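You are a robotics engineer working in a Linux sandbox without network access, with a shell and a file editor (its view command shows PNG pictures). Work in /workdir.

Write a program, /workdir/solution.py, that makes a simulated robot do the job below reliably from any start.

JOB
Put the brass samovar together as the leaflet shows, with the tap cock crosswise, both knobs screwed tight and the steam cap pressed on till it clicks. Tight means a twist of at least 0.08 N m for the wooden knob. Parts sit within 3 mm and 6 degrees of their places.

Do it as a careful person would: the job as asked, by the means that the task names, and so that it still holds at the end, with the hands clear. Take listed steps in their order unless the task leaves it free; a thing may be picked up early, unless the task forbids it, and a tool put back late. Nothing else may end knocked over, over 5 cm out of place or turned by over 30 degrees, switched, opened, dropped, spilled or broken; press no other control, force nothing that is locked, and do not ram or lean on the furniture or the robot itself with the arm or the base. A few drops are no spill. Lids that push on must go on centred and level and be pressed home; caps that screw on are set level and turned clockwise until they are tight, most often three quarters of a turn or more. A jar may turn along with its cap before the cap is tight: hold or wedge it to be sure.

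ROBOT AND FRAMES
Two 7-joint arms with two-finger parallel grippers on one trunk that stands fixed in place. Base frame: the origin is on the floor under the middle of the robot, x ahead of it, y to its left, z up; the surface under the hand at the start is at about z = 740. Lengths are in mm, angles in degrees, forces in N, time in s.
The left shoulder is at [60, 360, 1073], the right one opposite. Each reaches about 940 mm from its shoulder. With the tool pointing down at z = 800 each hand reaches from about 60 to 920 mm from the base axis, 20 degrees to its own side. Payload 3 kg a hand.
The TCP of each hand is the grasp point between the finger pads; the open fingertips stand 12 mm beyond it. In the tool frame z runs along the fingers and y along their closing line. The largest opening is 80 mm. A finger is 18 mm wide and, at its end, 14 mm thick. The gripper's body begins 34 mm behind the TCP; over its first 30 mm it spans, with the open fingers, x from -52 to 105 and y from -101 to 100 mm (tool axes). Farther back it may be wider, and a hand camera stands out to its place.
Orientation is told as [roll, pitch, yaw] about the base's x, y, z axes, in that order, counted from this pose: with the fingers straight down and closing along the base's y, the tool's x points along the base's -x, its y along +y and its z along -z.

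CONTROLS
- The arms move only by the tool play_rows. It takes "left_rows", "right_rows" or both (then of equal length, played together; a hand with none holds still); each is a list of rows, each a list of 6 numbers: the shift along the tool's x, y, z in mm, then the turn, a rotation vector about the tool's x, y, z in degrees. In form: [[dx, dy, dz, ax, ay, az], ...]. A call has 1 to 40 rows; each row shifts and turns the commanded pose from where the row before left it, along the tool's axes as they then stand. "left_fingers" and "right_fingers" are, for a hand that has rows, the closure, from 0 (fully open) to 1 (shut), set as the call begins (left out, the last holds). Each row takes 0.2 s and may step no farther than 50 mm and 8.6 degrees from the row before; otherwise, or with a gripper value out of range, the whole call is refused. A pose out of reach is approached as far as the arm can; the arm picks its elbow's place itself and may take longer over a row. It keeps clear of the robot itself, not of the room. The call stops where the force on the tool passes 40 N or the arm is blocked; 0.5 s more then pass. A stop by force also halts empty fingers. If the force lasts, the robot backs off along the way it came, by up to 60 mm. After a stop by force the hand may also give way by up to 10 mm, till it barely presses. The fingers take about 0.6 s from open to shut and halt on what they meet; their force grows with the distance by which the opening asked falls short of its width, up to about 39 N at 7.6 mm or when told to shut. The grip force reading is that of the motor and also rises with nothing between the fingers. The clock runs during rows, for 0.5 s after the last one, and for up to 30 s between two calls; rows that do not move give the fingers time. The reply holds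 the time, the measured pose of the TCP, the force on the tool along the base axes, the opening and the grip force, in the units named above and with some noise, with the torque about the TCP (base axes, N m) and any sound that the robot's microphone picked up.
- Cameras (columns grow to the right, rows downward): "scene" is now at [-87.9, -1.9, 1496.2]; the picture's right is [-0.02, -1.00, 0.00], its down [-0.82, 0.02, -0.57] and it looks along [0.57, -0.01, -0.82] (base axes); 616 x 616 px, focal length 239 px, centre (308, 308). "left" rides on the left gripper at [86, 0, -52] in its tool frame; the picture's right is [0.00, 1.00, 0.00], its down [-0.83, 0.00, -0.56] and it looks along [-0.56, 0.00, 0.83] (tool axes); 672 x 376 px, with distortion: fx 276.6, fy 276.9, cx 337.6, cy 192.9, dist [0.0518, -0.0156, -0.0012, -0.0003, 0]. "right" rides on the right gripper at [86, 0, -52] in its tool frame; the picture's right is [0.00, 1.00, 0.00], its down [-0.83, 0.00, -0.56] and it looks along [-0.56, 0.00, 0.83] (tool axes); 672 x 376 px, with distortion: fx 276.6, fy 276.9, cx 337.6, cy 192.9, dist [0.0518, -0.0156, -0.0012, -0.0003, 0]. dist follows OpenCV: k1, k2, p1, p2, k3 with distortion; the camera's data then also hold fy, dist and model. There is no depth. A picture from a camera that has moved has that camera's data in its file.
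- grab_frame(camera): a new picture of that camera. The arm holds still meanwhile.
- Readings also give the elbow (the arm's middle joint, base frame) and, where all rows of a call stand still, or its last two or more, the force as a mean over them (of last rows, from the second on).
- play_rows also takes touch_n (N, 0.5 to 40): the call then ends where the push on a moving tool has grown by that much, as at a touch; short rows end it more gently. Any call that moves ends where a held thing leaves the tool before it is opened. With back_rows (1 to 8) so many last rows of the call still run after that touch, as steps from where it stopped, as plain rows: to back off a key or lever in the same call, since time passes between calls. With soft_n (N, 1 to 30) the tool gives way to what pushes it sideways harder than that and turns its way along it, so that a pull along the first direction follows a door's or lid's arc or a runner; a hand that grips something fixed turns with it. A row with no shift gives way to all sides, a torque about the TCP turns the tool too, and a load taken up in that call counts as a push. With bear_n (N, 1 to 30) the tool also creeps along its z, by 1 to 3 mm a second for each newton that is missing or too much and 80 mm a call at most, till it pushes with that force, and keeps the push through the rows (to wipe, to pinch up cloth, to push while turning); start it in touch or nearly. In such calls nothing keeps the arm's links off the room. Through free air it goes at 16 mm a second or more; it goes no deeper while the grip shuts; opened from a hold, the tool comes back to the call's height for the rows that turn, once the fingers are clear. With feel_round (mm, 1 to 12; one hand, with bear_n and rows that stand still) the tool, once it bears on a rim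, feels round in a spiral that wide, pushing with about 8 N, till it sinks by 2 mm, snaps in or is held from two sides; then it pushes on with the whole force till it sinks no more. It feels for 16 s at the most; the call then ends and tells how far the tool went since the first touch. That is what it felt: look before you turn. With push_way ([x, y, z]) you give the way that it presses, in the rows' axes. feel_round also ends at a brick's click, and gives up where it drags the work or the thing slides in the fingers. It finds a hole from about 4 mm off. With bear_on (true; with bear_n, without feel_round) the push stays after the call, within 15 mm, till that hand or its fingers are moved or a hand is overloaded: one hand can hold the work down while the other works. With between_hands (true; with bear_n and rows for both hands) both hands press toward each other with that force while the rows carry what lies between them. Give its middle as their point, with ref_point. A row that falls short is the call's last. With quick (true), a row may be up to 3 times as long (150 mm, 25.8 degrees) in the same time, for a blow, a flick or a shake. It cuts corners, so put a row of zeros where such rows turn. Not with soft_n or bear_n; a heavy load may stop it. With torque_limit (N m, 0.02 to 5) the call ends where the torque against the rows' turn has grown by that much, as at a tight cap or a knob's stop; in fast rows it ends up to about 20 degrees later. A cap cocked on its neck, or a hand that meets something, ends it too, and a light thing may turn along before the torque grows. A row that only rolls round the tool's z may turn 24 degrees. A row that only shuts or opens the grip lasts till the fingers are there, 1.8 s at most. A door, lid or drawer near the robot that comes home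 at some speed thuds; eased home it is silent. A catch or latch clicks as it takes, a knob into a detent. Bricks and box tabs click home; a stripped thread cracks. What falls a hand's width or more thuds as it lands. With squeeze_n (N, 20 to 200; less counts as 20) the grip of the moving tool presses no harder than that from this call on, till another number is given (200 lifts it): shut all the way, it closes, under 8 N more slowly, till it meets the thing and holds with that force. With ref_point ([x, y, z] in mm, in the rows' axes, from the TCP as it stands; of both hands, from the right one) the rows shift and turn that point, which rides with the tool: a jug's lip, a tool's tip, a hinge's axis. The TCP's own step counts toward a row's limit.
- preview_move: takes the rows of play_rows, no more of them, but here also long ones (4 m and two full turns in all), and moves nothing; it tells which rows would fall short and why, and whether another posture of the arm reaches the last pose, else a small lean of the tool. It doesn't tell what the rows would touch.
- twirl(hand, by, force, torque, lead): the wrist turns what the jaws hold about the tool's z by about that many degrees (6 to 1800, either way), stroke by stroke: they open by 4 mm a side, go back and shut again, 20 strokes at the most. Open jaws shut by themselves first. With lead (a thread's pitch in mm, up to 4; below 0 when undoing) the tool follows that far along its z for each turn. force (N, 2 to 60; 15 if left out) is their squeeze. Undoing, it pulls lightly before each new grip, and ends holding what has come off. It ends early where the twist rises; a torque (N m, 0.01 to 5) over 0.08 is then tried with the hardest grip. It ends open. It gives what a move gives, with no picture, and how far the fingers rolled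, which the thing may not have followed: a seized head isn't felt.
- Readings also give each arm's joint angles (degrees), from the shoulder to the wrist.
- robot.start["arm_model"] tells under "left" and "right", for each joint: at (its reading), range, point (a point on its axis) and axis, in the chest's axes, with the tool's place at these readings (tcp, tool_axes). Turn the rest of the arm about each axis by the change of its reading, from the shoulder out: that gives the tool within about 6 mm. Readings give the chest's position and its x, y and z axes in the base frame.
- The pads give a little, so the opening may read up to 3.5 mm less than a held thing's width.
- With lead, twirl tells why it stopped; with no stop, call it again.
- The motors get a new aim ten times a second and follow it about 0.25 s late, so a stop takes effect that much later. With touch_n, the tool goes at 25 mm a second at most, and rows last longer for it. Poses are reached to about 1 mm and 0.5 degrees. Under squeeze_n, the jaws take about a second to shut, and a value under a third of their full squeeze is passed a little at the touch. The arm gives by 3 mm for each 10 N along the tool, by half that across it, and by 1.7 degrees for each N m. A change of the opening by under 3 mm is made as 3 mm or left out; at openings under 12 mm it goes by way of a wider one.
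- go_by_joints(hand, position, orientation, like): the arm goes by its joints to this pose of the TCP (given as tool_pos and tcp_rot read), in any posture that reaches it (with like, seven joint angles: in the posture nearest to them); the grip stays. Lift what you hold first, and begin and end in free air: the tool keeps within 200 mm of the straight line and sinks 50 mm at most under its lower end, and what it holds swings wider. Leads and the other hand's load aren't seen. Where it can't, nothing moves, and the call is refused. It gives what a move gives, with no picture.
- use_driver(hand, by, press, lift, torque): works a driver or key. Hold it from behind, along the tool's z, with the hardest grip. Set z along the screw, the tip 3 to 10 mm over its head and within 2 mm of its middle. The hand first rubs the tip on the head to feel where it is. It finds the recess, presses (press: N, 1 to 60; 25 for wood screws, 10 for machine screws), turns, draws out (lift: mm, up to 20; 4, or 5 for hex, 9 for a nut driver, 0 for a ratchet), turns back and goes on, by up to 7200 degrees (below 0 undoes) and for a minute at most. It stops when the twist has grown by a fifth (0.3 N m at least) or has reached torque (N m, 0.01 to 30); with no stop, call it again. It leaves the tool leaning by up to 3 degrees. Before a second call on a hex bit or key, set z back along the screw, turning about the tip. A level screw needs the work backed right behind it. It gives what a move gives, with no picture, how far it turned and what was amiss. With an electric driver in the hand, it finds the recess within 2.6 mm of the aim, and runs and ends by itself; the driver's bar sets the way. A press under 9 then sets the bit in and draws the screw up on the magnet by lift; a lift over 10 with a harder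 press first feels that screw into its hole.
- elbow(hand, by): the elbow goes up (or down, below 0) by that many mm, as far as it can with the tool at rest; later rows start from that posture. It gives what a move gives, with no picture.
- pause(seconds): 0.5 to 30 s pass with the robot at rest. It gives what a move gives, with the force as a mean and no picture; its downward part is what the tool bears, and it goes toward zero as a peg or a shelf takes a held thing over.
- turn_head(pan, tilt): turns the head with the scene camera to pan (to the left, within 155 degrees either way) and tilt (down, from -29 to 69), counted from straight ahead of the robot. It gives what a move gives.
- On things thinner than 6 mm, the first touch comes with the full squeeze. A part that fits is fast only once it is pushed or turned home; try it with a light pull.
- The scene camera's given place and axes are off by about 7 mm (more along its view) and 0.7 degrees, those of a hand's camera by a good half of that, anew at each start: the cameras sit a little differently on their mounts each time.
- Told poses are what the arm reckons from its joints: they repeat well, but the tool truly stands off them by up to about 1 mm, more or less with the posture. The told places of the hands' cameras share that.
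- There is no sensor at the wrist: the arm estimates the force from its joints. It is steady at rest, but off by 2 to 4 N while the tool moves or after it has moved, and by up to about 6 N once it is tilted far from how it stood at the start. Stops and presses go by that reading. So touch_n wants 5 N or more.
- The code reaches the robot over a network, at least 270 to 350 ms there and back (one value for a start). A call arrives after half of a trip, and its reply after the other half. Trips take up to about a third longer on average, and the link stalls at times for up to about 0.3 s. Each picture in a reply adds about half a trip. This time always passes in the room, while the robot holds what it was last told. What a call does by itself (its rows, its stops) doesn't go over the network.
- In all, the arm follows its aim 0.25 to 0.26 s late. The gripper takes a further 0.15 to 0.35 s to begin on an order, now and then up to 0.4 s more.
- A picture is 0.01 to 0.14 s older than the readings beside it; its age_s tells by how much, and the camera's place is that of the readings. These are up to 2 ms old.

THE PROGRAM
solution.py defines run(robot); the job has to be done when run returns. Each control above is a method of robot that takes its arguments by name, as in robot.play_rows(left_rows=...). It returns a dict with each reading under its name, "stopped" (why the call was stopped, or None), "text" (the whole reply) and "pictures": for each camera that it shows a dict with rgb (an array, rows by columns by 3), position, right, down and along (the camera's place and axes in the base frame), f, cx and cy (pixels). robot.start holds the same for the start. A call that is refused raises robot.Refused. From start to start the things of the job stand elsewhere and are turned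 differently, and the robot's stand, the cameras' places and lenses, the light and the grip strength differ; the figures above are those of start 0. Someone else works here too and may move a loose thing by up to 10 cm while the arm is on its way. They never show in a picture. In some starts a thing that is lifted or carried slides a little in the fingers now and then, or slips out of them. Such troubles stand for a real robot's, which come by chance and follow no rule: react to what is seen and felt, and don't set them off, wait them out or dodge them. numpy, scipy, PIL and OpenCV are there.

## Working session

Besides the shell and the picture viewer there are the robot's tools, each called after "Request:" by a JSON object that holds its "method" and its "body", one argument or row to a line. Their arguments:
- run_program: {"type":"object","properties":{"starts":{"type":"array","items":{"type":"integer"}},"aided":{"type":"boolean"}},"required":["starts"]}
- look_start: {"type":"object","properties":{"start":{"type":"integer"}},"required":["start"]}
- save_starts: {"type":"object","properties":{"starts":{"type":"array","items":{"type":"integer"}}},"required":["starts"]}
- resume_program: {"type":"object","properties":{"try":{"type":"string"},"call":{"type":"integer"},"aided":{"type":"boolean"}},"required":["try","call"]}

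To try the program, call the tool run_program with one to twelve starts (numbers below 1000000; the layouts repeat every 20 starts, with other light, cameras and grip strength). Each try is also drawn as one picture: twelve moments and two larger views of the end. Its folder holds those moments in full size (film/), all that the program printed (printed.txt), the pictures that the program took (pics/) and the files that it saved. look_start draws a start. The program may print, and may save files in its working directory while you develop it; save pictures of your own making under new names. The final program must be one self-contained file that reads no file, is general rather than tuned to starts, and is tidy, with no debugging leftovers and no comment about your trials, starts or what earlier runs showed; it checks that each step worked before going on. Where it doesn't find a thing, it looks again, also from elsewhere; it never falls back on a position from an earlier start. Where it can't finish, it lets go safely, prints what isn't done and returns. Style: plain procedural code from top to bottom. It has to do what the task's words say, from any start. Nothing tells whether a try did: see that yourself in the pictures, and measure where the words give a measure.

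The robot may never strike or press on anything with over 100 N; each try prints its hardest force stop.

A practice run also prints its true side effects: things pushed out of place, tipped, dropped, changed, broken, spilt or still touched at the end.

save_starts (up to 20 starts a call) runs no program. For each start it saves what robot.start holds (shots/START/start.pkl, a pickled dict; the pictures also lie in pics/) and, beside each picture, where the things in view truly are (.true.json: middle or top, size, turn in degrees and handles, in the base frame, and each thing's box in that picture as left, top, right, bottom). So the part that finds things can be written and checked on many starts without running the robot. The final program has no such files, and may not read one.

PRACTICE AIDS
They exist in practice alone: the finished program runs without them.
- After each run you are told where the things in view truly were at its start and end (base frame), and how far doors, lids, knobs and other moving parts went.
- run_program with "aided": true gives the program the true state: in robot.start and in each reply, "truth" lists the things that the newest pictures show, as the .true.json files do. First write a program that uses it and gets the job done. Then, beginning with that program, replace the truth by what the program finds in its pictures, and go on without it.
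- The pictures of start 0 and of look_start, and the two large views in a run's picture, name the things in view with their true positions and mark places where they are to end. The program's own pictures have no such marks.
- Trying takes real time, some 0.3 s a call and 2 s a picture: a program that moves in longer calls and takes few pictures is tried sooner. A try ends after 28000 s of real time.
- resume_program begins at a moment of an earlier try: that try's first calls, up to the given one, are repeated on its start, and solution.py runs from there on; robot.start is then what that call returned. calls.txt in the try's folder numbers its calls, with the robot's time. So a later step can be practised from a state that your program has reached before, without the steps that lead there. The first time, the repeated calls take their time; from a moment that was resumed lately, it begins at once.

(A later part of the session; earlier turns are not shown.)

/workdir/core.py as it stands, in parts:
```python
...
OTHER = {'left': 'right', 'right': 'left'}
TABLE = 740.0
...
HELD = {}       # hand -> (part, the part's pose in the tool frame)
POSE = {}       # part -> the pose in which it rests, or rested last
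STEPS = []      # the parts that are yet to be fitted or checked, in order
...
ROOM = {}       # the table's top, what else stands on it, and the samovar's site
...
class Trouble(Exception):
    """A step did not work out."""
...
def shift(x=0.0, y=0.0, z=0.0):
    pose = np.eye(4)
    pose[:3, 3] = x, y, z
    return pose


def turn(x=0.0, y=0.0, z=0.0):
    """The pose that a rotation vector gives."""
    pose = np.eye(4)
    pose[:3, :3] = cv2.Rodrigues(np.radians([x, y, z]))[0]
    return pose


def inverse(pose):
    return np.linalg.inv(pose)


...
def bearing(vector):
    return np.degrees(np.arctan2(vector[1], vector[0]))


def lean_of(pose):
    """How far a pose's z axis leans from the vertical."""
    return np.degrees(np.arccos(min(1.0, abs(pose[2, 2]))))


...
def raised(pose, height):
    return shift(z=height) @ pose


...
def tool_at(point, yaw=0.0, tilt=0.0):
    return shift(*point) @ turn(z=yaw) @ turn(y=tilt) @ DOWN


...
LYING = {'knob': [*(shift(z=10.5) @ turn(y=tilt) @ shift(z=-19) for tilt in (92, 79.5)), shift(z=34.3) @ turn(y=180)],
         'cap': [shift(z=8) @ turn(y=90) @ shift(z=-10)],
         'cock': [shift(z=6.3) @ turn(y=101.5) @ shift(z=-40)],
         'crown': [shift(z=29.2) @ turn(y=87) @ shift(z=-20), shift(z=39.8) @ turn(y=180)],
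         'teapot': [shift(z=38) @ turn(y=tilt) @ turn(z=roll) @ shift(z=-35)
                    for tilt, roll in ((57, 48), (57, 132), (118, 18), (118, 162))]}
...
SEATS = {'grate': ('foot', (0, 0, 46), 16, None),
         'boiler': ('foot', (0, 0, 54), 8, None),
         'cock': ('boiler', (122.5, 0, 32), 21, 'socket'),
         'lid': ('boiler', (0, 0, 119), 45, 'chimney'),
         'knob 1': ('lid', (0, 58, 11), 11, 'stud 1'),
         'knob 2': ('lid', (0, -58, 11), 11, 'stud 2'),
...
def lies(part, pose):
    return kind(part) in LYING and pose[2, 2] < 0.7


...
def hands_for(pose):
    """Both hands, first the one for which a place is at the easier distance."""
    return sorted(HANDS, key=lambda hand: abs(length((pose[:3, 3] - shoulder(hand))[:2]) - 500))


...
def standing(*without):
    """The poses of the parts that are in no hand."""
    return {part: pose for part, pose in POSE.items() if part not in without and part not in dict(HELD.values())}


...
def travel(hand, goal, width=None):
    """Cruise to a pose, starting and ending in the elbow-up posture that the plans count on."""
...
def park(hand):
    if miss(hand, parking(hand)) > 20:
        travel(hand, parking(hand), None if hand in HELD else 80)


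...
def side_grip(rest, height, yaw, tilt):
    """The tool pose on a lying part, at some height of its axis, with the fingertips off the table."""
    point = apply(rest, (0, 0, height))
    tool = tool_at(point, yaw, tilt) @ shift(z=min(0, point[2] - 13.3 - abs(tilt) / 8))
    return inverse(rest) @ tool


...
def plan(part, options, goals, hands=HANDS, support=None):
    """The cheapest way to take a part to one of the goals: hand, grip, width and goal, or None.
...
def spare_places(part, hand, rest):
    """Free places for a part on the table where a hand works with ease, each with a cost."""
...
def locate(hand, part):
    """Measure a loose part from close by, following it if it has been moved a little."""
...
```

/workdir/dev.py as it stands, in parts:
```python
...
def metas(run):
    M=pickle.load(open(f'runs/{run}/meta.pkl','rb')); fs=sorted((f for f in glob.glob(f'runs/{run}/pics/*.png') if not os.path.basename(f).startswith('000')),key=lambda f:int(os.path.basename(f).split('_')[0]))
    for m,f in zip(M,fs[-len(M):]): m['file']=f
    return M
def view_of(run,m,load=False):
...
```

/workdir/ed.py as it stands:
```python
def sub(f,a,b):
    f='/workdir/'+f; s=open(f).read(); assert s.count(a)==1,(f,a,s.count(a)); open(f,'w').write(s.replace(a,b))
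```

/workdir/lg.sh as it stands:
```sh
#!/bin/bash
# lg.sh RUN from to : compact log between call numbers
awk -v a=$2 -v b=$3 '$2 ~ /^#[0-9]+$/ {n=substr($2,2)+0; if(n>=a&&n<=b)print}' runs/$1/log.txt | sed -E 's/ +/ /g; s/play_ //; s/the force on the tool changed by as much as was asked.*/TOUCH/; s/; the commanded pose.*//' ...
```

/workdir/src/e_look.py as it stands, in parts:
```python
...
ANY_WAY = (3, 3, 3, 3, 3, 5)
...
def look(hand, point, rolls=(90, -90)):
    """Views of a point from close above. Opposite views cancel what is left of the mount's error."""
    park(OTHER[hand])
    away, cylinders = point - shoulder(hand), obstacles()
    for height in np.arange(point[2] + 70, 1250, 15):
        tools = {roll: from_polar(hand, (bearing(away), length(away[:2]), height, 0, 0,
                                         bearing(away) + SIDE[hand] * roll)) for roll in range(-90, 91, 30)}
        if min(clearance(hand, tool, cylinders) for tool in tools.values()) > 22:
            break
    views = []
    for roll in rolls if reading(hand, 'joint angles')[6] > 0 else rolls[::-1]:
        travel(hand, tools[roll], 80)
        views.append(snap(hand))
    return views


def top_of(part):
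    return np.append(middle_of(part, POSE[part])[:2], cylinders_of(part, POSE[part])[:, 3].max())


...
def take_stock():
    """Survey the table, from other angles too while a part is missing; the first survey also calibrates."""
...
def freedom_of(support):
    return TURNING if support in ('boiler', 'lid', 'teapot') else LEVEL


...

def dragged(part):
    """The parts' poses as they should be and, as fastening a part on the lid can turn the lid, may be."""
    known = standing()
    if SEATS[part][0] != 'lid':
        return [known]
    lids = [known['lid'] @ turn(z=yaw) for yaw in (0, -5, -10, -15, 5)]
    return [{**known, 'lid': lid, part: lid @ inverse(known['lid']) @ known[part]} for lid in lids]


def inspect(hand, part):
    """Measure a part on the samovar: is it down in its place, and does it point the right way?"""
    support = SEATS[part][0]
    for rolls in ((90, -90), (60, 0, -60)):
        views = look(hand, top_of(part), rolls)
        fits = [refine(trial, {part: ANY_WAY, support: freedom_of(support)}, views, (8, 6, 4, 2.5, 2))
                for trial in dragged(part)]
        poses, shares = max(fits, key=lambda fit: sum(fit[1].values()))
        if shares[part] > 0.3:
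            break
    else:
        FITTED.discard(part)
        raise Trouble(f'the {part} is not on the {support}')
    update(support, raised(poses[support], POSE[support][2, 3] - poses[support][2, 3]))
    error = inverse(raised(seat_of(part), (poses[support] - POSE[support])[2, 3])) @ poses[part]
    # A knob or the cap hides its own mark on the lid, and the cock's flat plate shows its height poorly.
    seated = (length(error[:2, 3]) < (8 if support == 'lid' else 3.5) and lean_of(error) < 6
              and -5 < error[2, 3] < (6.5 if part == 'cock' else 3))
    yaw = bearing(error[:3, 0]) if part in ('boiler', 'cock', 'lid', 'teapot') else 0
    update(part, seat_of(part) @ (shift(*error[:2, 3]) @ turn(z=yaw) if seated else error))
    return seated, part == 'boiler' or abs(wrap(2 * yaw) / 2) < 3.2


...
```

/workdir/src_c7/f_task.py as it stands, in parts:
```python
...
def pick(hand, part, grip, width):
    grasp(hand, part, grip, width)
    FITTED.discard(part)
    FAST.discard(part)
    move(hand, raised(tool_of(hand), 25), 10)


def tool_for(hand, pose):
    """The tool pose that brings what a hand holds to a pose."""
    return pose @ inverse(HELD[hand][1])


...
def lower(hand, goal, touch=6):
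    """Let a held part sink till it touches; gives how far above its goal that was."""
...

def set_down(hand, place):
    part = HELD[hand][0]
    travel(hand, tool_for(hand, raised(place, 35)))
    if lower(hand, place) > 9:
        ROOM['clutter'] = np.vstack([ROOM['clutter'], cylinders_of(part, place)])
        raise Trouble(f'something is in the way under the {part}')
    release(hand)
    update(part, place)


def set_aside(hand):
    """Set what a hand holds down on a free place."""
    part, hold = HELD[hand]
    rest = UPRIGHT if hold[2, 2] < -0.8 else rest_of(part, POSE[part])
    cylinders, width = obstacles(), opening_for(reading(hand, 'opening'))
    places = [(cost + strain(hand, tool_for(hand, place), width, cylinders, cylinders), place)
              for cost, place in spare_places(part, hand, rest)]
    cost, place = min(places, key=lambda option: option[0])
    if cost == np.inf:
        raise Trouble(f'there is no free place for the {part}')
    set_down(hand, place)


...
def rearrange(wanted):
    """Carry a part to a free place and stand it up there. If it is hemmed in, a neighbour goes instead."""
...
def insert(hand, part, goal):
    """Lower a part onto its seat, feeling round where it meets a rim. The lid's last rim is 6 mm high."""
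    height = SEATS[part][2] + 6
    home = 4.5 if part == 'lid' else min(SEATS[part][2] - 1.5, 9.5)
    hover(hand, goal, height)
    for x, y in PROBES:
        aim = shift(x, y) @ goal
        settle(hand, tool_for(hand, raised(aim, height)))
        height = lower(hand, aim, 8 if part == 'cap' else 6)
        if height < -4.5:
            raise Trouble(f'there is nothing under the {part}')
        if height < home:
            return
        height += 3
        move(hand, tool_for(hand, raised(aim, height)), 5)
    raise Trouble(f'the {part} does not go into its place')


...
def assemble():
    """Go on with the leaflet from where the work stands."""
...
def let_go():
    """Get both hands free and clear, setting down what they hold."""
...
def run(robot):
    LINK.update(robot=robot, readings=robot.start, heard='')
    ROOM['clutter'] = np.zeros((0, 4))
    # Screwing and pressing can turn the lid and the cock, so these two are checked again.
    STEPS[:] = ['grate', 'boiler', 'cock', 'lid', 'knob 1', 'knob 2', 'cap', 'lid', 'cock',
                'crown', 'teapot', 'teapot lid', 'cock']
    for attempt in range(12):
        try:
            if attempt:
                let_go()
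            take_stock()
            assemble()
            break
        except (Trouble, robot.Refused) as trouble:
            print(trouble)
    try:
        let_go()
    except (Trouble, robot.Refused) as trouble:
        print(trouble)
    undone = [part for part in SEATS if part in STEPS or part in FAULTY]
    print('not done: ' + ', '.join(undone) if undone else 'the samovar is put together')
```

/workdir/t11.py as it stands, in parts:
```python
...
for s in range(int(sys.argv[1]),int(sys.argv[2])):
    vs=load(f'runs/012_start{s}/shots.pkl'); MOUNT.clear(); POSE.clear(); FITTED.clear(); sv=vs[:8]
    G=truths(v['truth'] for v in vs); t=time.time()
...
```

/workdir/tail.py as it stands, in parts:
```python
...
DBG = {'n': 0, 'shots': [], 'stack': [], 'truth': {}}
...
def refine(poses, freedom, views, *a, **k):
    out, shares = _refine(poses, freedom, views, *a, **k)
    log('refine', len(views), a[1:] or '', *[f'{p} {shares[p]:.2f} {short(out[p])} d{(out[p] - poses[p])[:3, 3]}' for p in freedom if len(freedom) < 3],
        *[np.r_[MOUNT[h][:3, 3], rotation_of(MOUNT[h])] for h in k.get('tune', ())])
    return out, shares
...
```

```bash
cd /workdir; python3 - <<'E'
from ed import sub
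sub('src/e_look.py','''def dragged(part):
    """The parts' poses as they should be and, as fastening a part on the lid can turn the lid, may be."""
    known = standing()
    if SEATS[part][0] != 'lid':
        return [known]
    lids = [known['lid'] @ turn(z=yaw) for yaw in (0, -5, -10, -15, 5)]
    return [{**known, 'lid': lid, part: lid @ inverse(known['lid']) @ known[part]} for lid in lids]
''','''def guesses(part, askew):
    """The parts' poses as they should be and as they may be: with the lid dragged round, or the part askew."""
    known = standing()
    if SEATS[part][0] == 'lid':
        lids = [known['lid'] @ turn(z=yaw) for yaw in (0, -5, -10, -15, 5)]
        return [{**known, 'lid': lid, part: lid @ inverse(known['lid']) @ known[part]} for lid in lids]
    poses = [known[part] @ turn(z=way) @ shift(x=lean / 2, z=lean / 3) @ turn(y=lean) @ turn(z=-way)
             for way in range(0, 360, 30) for lean in (9, 18) if askew]
    return [{**known, part: pose} for pose in (known[part], *poses)]
''')
sub('src/e_look.py','''    for rolls in ((90, -90), (60, 0, -60)):
        views = look(hand, top_of(part), rolls)
        fits = [refine(trial, {part: ANY_WAY, support: freedom_of(support)}, views, (8, 6, 4, 2.5, 2))
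                for trial in dragged(part)]
''','''    for rolls, askew in (((90, -90), False), ((60, 0, -60), True)):
        views = look(hand, top_of(part), rolls)
        fits = [refine(guess, {part: ANY_WAY, support: freedom_of(support)}, views, (12, 8, 6, 4, 2.5, 2)[not askew:])
                for guess in guesses(part, askew)]
''')
E
python3 build.py tail.py; cat > t22.py <<'E'
from dev import *
def test(run,ii,part,tname):
    M=metas(run); vs=[view_of(run,M[i]) for i in ii]; support=SEATS[part][0]; t0=time.time()
    t=[t for i in ii for t in M[i]['truth'] if t['name']==tname]
    print(run,[M[i]['tag'][-30:] for i in ii[:1]],t[:1])
    for reaches in ((8,6,4,2.5,2),(12,8,6,4,2.5,2)):
        fits=[refine(g,{part:ANY_WAY,support:freedom_of(support)},vs,reaches) for g in guesses(part,True)]
        fits.sort(key=lambda f:-sum(f[1].values()))
        for p,s in fits[:4]: print('  ',{k:round(v,2) for k,v in s.items()},p[part][:3,3],f'lean {lean_of(p[part]):.1f} {bearing(p[part][:3,2]):.0f} yaw {bearing(p[part][:3,0]):.1f}',f'{time.time()-t0:.0f}s')
M=metas('021_start136'); ii=[i for i,m in enumerate(M) if 'inspect' in m['tag']]; print(ii)
test('021_start136',ii[2:5],'boiler','samovar boiler')
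M=metas('021_start150'); ii=[i for i,m in enumerate(M) if 'inspect' in m['tag'] and m['tag'].endswith('teapot')]; print(ii)
test('021_start150',ii[2:5],'teapot','small teapot')
E
python3 t22.py
```

```text
[113, 114, 115, 116, 117]
021_start136 ['eft,boiler/inspect:left,boiler'] [{'name': 'samovar boiler', 'centre': [595.0, -24.0, 879.0], 'size': [232.0, 239.0, 168.0], 'yaw': -86.0, 'tilt': 9, 'foot_top_z': [772.0, 986.0]}]
   {'boiler': np.float64(0.27), 'foot': np.float64(0.8)} [641.84  -8.82 796.64] lean 9.0 -125 yaw -179.4 8s
   {'boiler': np.float64(0.24), 'foot': np.float64(0.76)} [635.67  -9.87 795.7 ] lean 7.2 -78 yaw -179.4 8s
   {'boiler': np.float64(0.13), 'foot': np.float64(0.65)} [641.67  -9.94 794.46] lean 6.6 -51 yaw -179.7 8s
   {'boiler': np.float64(0.1), 'foot': np.float64(0.65)} [640.36  -6.13 796.76] lean 10.1 -162 yaw -179.9 8s
   {'boiler': np.float64(0.66), 'foot': np.float64(0.77)} [638.17  -7.94 797.67] lean 9.4 -105 yaw -176.2 17s
   {'boiler': np.float64(0.65), 'foot': np.float64(0.76)} [638.07  -7.9  797.76] lean 9.4 -106 yaw -176.2 17s
   {'boiler': np.float64(0.23), 'foot': np.float64(0.68)} [636.53 -14.34 790.85] lean 7.1 -34 yaw -179.5 17s
   {'boiler': np.float64(0.13), 'foot': np.float64(0.68)} [645.07 -10.78 794.72] lean 11.2 -167 yaw -179.1 17s
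[144, 145, 146, 147, 148, 162, 163]
021_start150 ['eft,teapot/inspect:left,teapot'] [{'name': 'small teapot', 'centre': [702.0, -272.0, 776.0], 'size': [144.0, 79.0, 72.0], 'yaw': 4.0, 'tilt': 0, 'foot_top_z': [740.0, 812.0]}]
   {'teapot': np.float64(0.03), 'crown': np.float64(0.62)} [620.57  10.06 976.84] lean 18.7 -88 yaw 176.6 11s
   {'teapot': np.float64(0.02), 'crown': np.float64(0.62)} [628.78  15.43 977.17] lean 20.5 -35 yaw -177.8 11s
   {'teapot': np.float64(0.05), 'crown': np.float64(0.56)} [609.82  17.45 974.28] lean 18.2 -147 yaw 177.6 11s
   {'teapot': np.float64(0.04), 'crown': np.float64(0.56)} [624.52   8.65 974.44] lean 19.3 -55 yaw -179.4 11s
   {'teapot': np.float64(0.03), 'crown': np.float64(0.65)} [629.23  15.13 976.74] lean 20.7 -34 yaw -176.3 25s
   {'teapot': np.float64(0.03), 'crown': np.float64(0.65)} [616.77   9.67 978.94] lean 18.7 -79 yaw 177.5 25s
   {'teapot': np.float64(0.04), 'crown': np.float64(0.58)} [612.62  14.18 982.23] lean 19.3 -111 yaw -176.6 25s
   {'teapot': np.float64(0.02), 'crown': np.float64(0.56)} [605.85  17.75 976.12] lean 13.3 177 yaw 179.2 25s
```

```bash
cd /workdir; python3 - <<'E'
from ed import sub
sub('src/e_look.py','''        fits = [refine(guess, {part: ANY_WAY, support: freedom_of(support)}, views, (12, 8, 6, 4, 2.5, 2)[not askew:])
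                for guess in guesses(part, askew)]
''','''        reaches = (12, 8, 6, 4, 2.5, 2) if askew else (8, 6, 4, 2.5, 2)
        fits = [refine(guess, {part: ANY_WAY, support: freedom_of(support)}, views, reaches)
                for guess in guesses(part, askew)]
''')
sub('src/f_task.py','''def set_down(hand, place):
    part = HELD[hand][0]
    travel(hand, tool_for(hand, raised(place, 35)))
    if lower(hand, place) > 9:
''','''def set_down(hand, place, slid=9):
    """Set a held part down; it may touch as much too early as it can have slid in the fingers."""
    part = HELD[hand][0]
    travel(hand, tool_for(hand, raised(place, 35)))
    if lower(hand, place) > slid:
''')
sub('src/f_task.py','def set_aside(hand):','def set_aside(hand, slid=9):')
sub('src/f_task.py','''        raise Trouble(f'there is no free place for the {part}')
    set_down(hand, place)''','''        raise Trouble(f'there is no free place for the {part}')
    set_down(hand, place, slid)''')
sub('src/f_task.py','''        park(OTHER[hand])
        set_aside(hand)''','''        park(OTHER[hand])
        set_aside(hand, 27)''')
sub('src/f_task.py','''    for attempt in range(12):
        try:
            if attempt:
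                let_go()
            take_stock()
            assemble()
            break
        except (Trouble, robot.Refused) as trouble:
            print(trouble)
''','''    troubles = []
    while STEPS and len(troubles) < 24:
        try:
            if troubles:
                let_go()
            take_stock()
            assemble()
        except (Trouble, robot.Refused) as trouble:
            print(trouble)
            troubles.append(str(trouble))
            if troubles[-5:].count(str(trouble)) == 5:
                break
''')
sub('src/f_task.py',"home = 4.5 if part == 'lid' else","home = 4.5 if part in ('lid', 'crown') else")
E
grep -h -A12 ">insert .* crown" runs/021_start1{40,41,42,43,45,46,50,52,37,38,39}/log.txt runs/017*/log.txt | grep "<lower" | awk '{printf "%s ", $NF}'; echo; for p in grate boiler lid "knob 1" "knob 2" cap teapot "teapot lid"; do echo -n "$p: "; grep -h -A14 -E ">insert (left|right) $p <" runs/021*/log.txt runs/017*/log.txt | grep "<lower" | awk '{printf "%.1f ", $NF}'; echo; done
```

```text
-0.42 -0.06 -0.18 -0.23 -0.07 9.75 9.69 0.13 -0.73 0.03 0.17 -0.34 0.56 0.06 0.44 -0.27 0.26 -0.13 0.40 
grate: 0.1 -0.4 -0.3 0.3 0.4 -0.8 0.1 -0.2 0.0 -0.8 2.2 0.1 -0.4 0.0 0.3 0.2 0.3 -0.2 -0.4 0.1 0.4 -0.1 0.1 
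boiler: 0.4 -0.5 0.4 0.4 0.2 0.2 -0.4 -0.4 0.4 0.4 0.5 -0.2 -0.3 0.3 0.6 0.0 -0.2 0.1 0.1 0.1 -0.1 -0.1 
lid: 0.1 -0.6 -0.4 -0.2 -0.5 0.0 -0.0 -0.2 -0.8 0.3 -0.4 -0.2 5.5 5.5 0.1 0.4 -0.2 -0.1 3.6 -0.5 -0.1 
knob 1: 9.2 7.5 4.7 4.3 4.6 4.7 4.7 4.7 4.8 6.5 5.2 5.0 4.8 4.9 6.2 -6.1 -6.0 4.7 9.3 5.2 5.3 
knob 2: 5.5 7.3 4.7 4.7 4.2 5.3 5.4 4.9 6.9 4.6 5.4 7.2 5.2 4.8 9.4 5.2 4.2 4.8 5.2 4.7 
cap: 1.2 1.6 0.8 0.9 1.6 1.7 0.9 1.4 1.3 0.3 0.8 1.6 1.3 1.1 9.3 9.6 1.1 1.5 4.1 1.3 1.4 
teapot: 0.1 0.2 -0.3 -0.0 -0.2 0.3 0.0 -0.6 16.7 0.4 -0.5 0.1 0.5 0.1 1.1 0.6 0.6 -0.2 0.5 
teapot lid: -1.1 -1.3 -1.8 -1.4 -1.2 -1.7 3.2 -1.7 -0.3 -1.6 -0.9 -1.5 -1.6 4.1 -1.2 -1.6 -1.1 -1.1 
```

```bash
cd /workdir; for f in runs/021*/log.txt runs/017*/log.txt; do awk -v f=$f '/>insert (left|right) (knob|cap)/{p=$5" "$6; on=1} on&&/<lower/{h=$NF; if(h>6.5) print f, $2, p, h; on=0}' $f; done
```

```text
runs/021_start137/log.txt #268 knob 1 9.21
runs/021_start138/log.txt #314 knob 1 7.49
runs/021_start138/log.txt #404 knob 2 7.34
runs/021_start146/log.txt #407 knob 2 6.90
runs/021_start152/log.txt #216 knob 1 6.52
runs/017_start124/log.txt #342 knob 2 7.25
runs/017_start128/log.txt #468 knob 2 9.37
runs/017_start128/log.txt #541 cap <656.5 9.26
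runs/017_start133/log.txt #287 knob 1 9.33
```

```bash
cd /workdir; ./lg.sh 021_start137 262 280 190; echo; ./lg.sh 017_start128 536 552 190
```

```text
 643 #262 . r 2 <659.3 -358.7 771.3 y-121.9 l0.2> F [0.4 0.9 1. ] o 32.8 j [11, -10, -67] -58 
 645 #263 . r 2 {'right_fingers': 1.0} <659.3 -359.0 771.5 y-122.0 l0.2> F [0.3 0.5 0.8] o 19.5 j [11, -11, -66] -58 
 646 #264 . r 4 <659.6 -358.8 795.8 y-122.0 l0.2> F [-0.1 0.4 -1.3] o 19.5 j [12, -11, -66] -58 
 646 #264 >insert right knob 1 <641.9 -56.8 924.0 y16.2 l0.0>
 646 #264 >hover right <641.9 -56.8 924.0 y16.2 l0.0> 17
 652 #265 . r 24 <641.8 -56.3 1001.5 y-103.7 l0.1> F [ 1.3 -0.2 0.8] o 19.5 j [31, -4, -50] -49 
 654 #266 . r 9 {'touch_n': 7} <641.5 -56.6 972.0 y-103.7 l0.1> F [ 0.3 -0.9 1.8] o 19.5 j [31, -4, -50] -49 
 656 #267 . r 2 <641.5 -56.6 972.1 y-103.7 l0.1> F [ 0.2 -0.9 1.7] o 19.5 j [31, -4, -50] -49 
 656 #267 >lower right <641.9 -56.8 924.0 y16.2 l0.0> 6
 658 #268 . r 13 {'touch_n': 6} <641.9 -56.9 964.2 y-103.7 l0.1> F [0.6 0.6 0.5] o 19.5 j [31, -4, -50] -49 {'stopped': "stopped in row 7 (right hand): TOUCH
 658 #268 <lower 9.21
 658 #268 >screw_tight right
 677 #269 . twirl r 0 {'by': 360, 'force': 15, 'torque': 0.13, 'lead': 0.8} <641.1 -57.0 963.6 y76.1 l0.1> F [ 1.2 -0.7 0.4] o 31.5 j [60, -37, 118] 131 {'fingers rolled': 360.0, 'strokes': 
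 679 #270 . r 2 <642.0 -57.1 963.4 y76.1 l0.1> F [ 1.8 -0.8 -0.1] o 31.5 j [60, -37, 118] 131 
 707 #271 . twirl r 0 {'by': 360, 'force': 15, 'torque': 0.13, 'lead': 0.8} <643.0 -56.3 963.1 y75.9 l0.2> F [-0.2 -0.9 0.5] o 31.5 j [60, -37, 119] 132 {'fingers rolled': 360.0, 'strokes': 
 708 #272 . r 2 <642.8 -56.3 962.8 y75.9 l0.2> F [-0.4 -1.2 0.6] o 31.5 j [60, -37, 119] 132 
 710 #273 . r 2 <642.8 -56.3 962.7 y75.9 l0.2> F [-0.4 -1.2 0.5] o 31.5 j [60, -37, 119] 132 
 711 #274 . r 2 <641.9 -56.9 962.7 y75.8 l0.2> F [ 0.1 -0.6 -0.7] o 31.5 j [60, -38, 119] 132 
 740 #275 . twirl r 0 {'by': 360, 'force': 15, 'torque': 0.13, 'lead': 0.8} <641.3 -57.0 961.6 y76.0 l0.3> F [-0.9 -0.8 -1. ] o 31.5 j [60, -37, 118] 131 {'fingers rolled': 360.0, 'strokes':
 741 #276 . r 2 <641.9 -57.0 961.6 y76.0 l0.3> F [-0.4 -1.4 0.1] o 31.5 j [60, -37, 118] 132 
 769 #277 . twirl r 0 {'by': 360, 'force': 15, 'torque': 0.13, 'lead': 0.8} <641.8 -56.3 959.8 y75.8 l0.4> F [ 0.1 1.2 -0.6] o 31.5 j [60, -38, 119] 132 {'fingers rolled': 360.0, 'strokes': 
 770 #278 . r 2 <641.6 -57.1 959.8 y75.8 l0.4> F [-0.3 1.9 -0.4] o 31.5 j [60, -38, 118] 132 
 772 #279 . r 2 <641.6 -57.2 959.8 y75.8 l0.4> F [-0.2 1.9 -0.4] o 31.5 j [60, -38, 118] 132 
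 800 #280 . twirl r 0 {'by': 360, 'force': 15, 'torque': 0.13, 'lead': 0.8} <640.6 -57.8 959.2 y75.6 l0.3> F [ 0. -0.3 -0.1] o 31.5 j [60, -38, 119] 132 {'fingers rolled': 360.0, 'strokes': 

 1676 #536 . r 2 {'right_fingers': 1.0} <640.4 -460.1 760.8 y164.9 l0.1> F [ 2.5 1.4 -0.2] o 14.6 j [-6, -4, 2] 5 
 1678 #537 . r 4 <640.4 -460.2 785.9 y164.9 l0.1> F [ 0.9 0.6 -2.5] o 14.6 j [-5, -4, 2] 5 
 1678 #537 >insert right cap <656.5 -22.0 924.0 y-135.6 l0.0>
 1678 #537 >hover right <656.5 -22.0 924.0 y-135.6 l0.0> 16
 1685 #538 . r 33 <657.1 -21.6 990.8 y149.6 l0.2> F [ 1. 0.7 -0.2] o 14.6 j [26, 5, 61] 60 
 1688 #539 . r 9 {'touch_n': 7} <656.1 -22.6 960.2 y149.2 l0.0> F [ 1.5 -0.5 2.8] o 14.6 j [26, 5, 62] 60 
 1689 #540 . r 2 <656.9 -21.9 960.6 y149.2 l0.0> F [2.5 0.5 1.8] o 14.6 j [26, 5, 62] 60 
 1689 #540 >lower right <656.5 -22.0 924.0 y-135.6 l0.0> 8
 1691 #541 . r 13 {'touch_n': 8} <656.8 -22.1 953.8 y149.2 l0.0> F [1. 0.7 0.5] o 14.6 j [26, 5, 62] 60 {'stopped': "stopped in row 8 (right hand): TOUCH
 1691 #541 <lower 9.26
 1692 #542 . r 2 <657.0 -20.8 957.2 y149.7 l0.0> F [1.4 0.7 0.4] o 14.6 j [26, 5, 62] 60 
 1694 #543 . r 2 <658.0 -22.2 956.6 y149.7 l0.0> F [2.2 0.2 0.1] o 14.6 j [26, 5, 61] 60 
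 1694 #543 >lower right <657.7 -22.0 924.0 y-135.6 l0.0> 8
 1696 #544 . r 11 {'touch_n': 8} <657.8 -21.9 954.1 y149.7 l0.0> F [ 1.5 0.1 -0.4] o 14.6 j [26, 5, 61] 60 {'stopped': "stopped in row 5 (right hand): TOUCH
 1696 #544 <lower 9.56
 1697 #545 . r 2 <658.1 -22.2 957.2 y149.2 l0.0> F [ 1.7 0.6 -0.2] o 14.6 j [26, 5, 62] 60 
 1698 #546 . r 2 <657.1 -21.0 957.1 y149.2 l0.0> F [ 1.3 0.4 -0.3] o 14.6 j [26, 5, 62] 60 
 1698 #546 >lower right <657.1 -20.9 924.0 y-135.6 l0.0> 8
 1700 #547 . r 11 {'touch_n': 8} <657.2 -20.9 953.3 y149.2 l0.0> F [1.9 1. 0.9] o 14.6 j [26, 5, 62] 60 {'stopped': "stopped in row 5 (right hand): TOUCH
 1700 #547 <lower 8.76
 1701 #548 . r 2 <657.3 -21.1 956.8 y149.7 l0.0> F [ 2.3 -0.5 -0.6] o 14.6 j [26, 5, 62] 60 
 1702 #549 . r 2 <655.3 -20.1 956.4 y149.7 l0.0> F [ 3. 1.1 -0.6] o 14.6 j [26, 5, 62] 60 
 1704 #550 . r 2 <655.4 -21.6 956.1 y149.2 l0.0> F [2.2 0.8 0.4] o 14.6 j [26, 5, 62] 60 
 1705 #551 . r 2 <655.4 -20.2 956.1 y149.2 l0.0> F [1.6 0.8 0.6] o 14.6 j [26, 5, 62] 61 
 1705 #551 >lower right <655.9 -20.9 924.0 y-135.6 l0.0> 8
 1708 #552 . r 10 {'touch_n': 8} <657.2 -20.1 945.9 y149.7 l0.3> F [ 1.3 -0.1 1.1] o 14.6 j [26, 5, 62] 60 {'stopped': "stopped in row 10 (right hand): TOUCH
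 1708 #552 <lower 1.36
 1708 #552 >press_cap right
 1708 #552 >press right (12 20)
```

```bash
cd /workdir; for f in runs/021*/log.txt runs/017*/log.txt; do awk -v f=$f '/>insert (left|right) (teapot lid|lid|grate|cap)/{p=$5" "$6; on=1} on&&/<lower/{h=$NF; if(h>2.0) print f, $2, p, h; on=0}' $f; done; grep -h -A22 -E ">insert (left|right) teapot lid" runs/017*/log.txt runs/021*/log.txt | grep -A16 -E "<lower [34]" | sed -E 's/ +/ /g' | cut -c1-170 | grep -v snap
```

```text
runs/021_start137/log.txt #268 lid <640.9 9.21
runs/021_start143/log.txt #586 teapot lid 3.19
runs/021_start150/log.txt #151 grate <620.6 2.21
runs/017_start127/log.txt #225 lid <641.4 5.55
runs/017_start128/log.txt #541 cap <656.5 9.26
runs/017_start129/log.txt #633 teapot lid 4.12
runs/017_start133/log.txt #247 lid <622.2 3.58
runs/017_start133/log.txt #423 cap <676.6 4.13
 1858 #633 <lower 4.12
 1858 #633 >release right
 1860 #634 . play_ r 2 {'right_fingers': 0.65625} <622.2 -20.5 1071.6 y149.1 l0.0> F [-0.9 -0.9 0.9] o 27.4 j [40, -10, 60] 62 
 1862 #635 . play_ r 5 <622.2 -20.7 1116.5 y149.1 l0.0> F [-2.3 -0.8 0.8] o 27.4 j [40, -10, 60] 62 
 1862 #635 >put_right right teapot lid
 1862 #635 >inspect right teapot lid
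 1864 #636 . play_ r 6 {'right_fingers': 0.0} <622.5 -19.7 1138.5 y121.1 l0.2> F [-1.5 -0.2 0.4] o 79.5 j [42, -13, 88] 90 
 1870 #638 . play_ r 24 {'right_fingers': 0.0} <622.5 -20.0 1138.1 y-59.1 l0.1> F [-0.3 -1.8 0.4] o 79.5 j [24, 8, -88] -90 
 1870 #639 refine 2 teapot lid 0.68 <622.7 -20.6 1037.4 y-34.5 l1.5> d[ 0.3 -0.3 -1.1] teapot 0.57 <622.4 -20.2 972.8 y179.2 l0.0> d[0.1 0.1 0.8]
 1870 #639 <inspect (True True)
 1870 #639 >fit cock
 1870 #639 >put_right right cock
 1870 #639 >inspect right cock
 1873 #640 . play_ r 6 {'right_fingers': 0.0} <498.8 -19.0 1058.7 y-52.2 l0.2> F [-0.8 -0.7 0.5] o 79.5 j [26, 12, -90] -90 
--
--
 1814 #586 <lower 3.19
 1814 #586 >release right
 1815 #587 . play_ r 2 {'right_fingers': 0.66} <622.6 37.3 1070.6 y148.1 l0.4> F [ 0.4 -0.7 -1.9] o 27.4 j [28, 9, 69] 67 
 1817 #588 . play_ r 5 <622.1 36.9 1115.9 y148.1 l0.1> F [ 2.3 -0.8 -3. ] o 27.4 j [29, 9, 69] 67 
 1817 #588 >put_right right teapot lid
 1817 #588 >inspect right teapot lid
 1819 #589 . play_ r 5 {'right_fingers': 0.0} <622.1 36.7 1138.6 y125.3 l0.2> F [ 0. -0.2 -2.2] o 79.9 j [31, 6, 91] 90 
 1825 #591 . play_ r 24 {'right_fingers': 0.0} <621.9 36.9 1138.8 y-54.9 l0.2> F [-0.9 0.5 -2.8] o 79.9 j [14, 29, -83] -90 
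 1825 #592 refine 2 teapot lid 0.76 <622.5 37.0 1038.0 y-28.0 l1.5> d[ 0.2 0.2 -0.5] teapot 0.55 <622.2 36.7 973.2 y178.1 l0.0> d[-0. -0.1 1.2]
 1825 #592 <inspect (True True)
 1825 #592 >fit cock
 1825 #592 >put_right left cock
 1825 #592 >inspect left cock
--
 1721 #561 >insert right teapot lid <591.0 -17.5 1038.5 y-27.7 l0.0>
```

```bash
cd /workdir; python3 - <<'E'
from ed import sub
sub('src/f_task.py',"min(SEATS[part][2] - 1.5, 9.5)","min(0.75 * SEATS[part][2], 9.5)")
E
cat > tests2.py <<'E'

# ---- tipped parts
STAGE = [0]
def lay(part, options, rest):
    for hand in hands_for(POSE[part]):
        if plan(part, options(), spare_places(part, hand, rest), [hand]):
            locate(hand, part)
            c = plan(part, options(), spare_places(part, hand, rest), [hand])
            if c:
                pick(hand, part, c[1], c[2]); set_down(hand, c[3], 30); return True
def true_tilt(name):
    return [round(t['tilt']) for s in DBG['shots'][::-1] for t in s['truth'] or [] if t['name'] == name][:1]
def tell():
    print('pot', true_tilt('small teapot'), round(np.degrees(np.arccos(POSE['teapot'][2, 2]))) if 'teapot' in POSE else None,
          'crown', true_tilt('samovar crown'), round(np.degrees(np.arccos(POSE['crown'][2, 2]))) if 'crown' in POSE else None, end='; ')
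def assemble():
    ROOM['site'] = shift(1000, 0, TABLE)
    if STAGE[0] == 0:
        STAGE[0] = 1
        if int(POSE['boiler'][1, 3] / 7) % 2:
            lay('teapot', lambda: [(abs(t), tool_at((0, 0, 75.5 + abs(t) / 10), y, t), 47.6) for y in (0, 180) for t in range(-20, 21, 10)], shift(z=40) @ turn(y=57) @ shift(z=-35))
        else:
            lay('teapot', lambda: [(0, tool_at((0, 0, 75), y, t), 47.6) for y in (0, 180) for t in (-60, 60, -75, 75)], shift(z=39) @ turn(y=112) @ shift(z=-35))
        lay('crown', lambda: [(0, tool_at((0, 0, 30), y, t), 58) for y in range(0, 360, 180) for t in range(-50, 51, 5)], shift(z=28) @ turn(y=68))
        raise Trouble('s1')
    if STAGE[0] == 1:
        STAGE[0] = 2; tell()
        if 'crown' in POSE and lies('crown', POSE['crown']):
            lay('crown', lambda: [(0, side_grip(LYING['crown'][0], 14, y, t), 58) for y in (0, 180) for t in (-45, 45, -55, 55, -35, 35)], LYING['crown'][1])
        raise Trouble('s2')
    tell()
    for part in ('teapot', 'crown'):
        for _ in range(4):
            if part in POSE and lies(part, POSE[part]): rearrange(part)
        if part in POSE: locate(hands_for(POSE[part])[0], part)
    tell(); STEPS.clear()
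E
python3 build.py tail.py tests2.py && python3 -c "import solution"; sed -i 's/POSE.clear(); FITTED.clear(); sv/POSE.clear(); FITTED.clear(); STEPS[:]=["grate"]; sv/' t11.py; time python3 t11.py 100 112
```

```text
100 20s 
101 25s 
102 20s 
103 20s 
104 25s 
105 23s 
106 24s 
107 26s 
108 30s 
109 30s 
110 28s 
111 25s 
real	4m58.360s
user	4m53.200s
sys	0m0.519s
```

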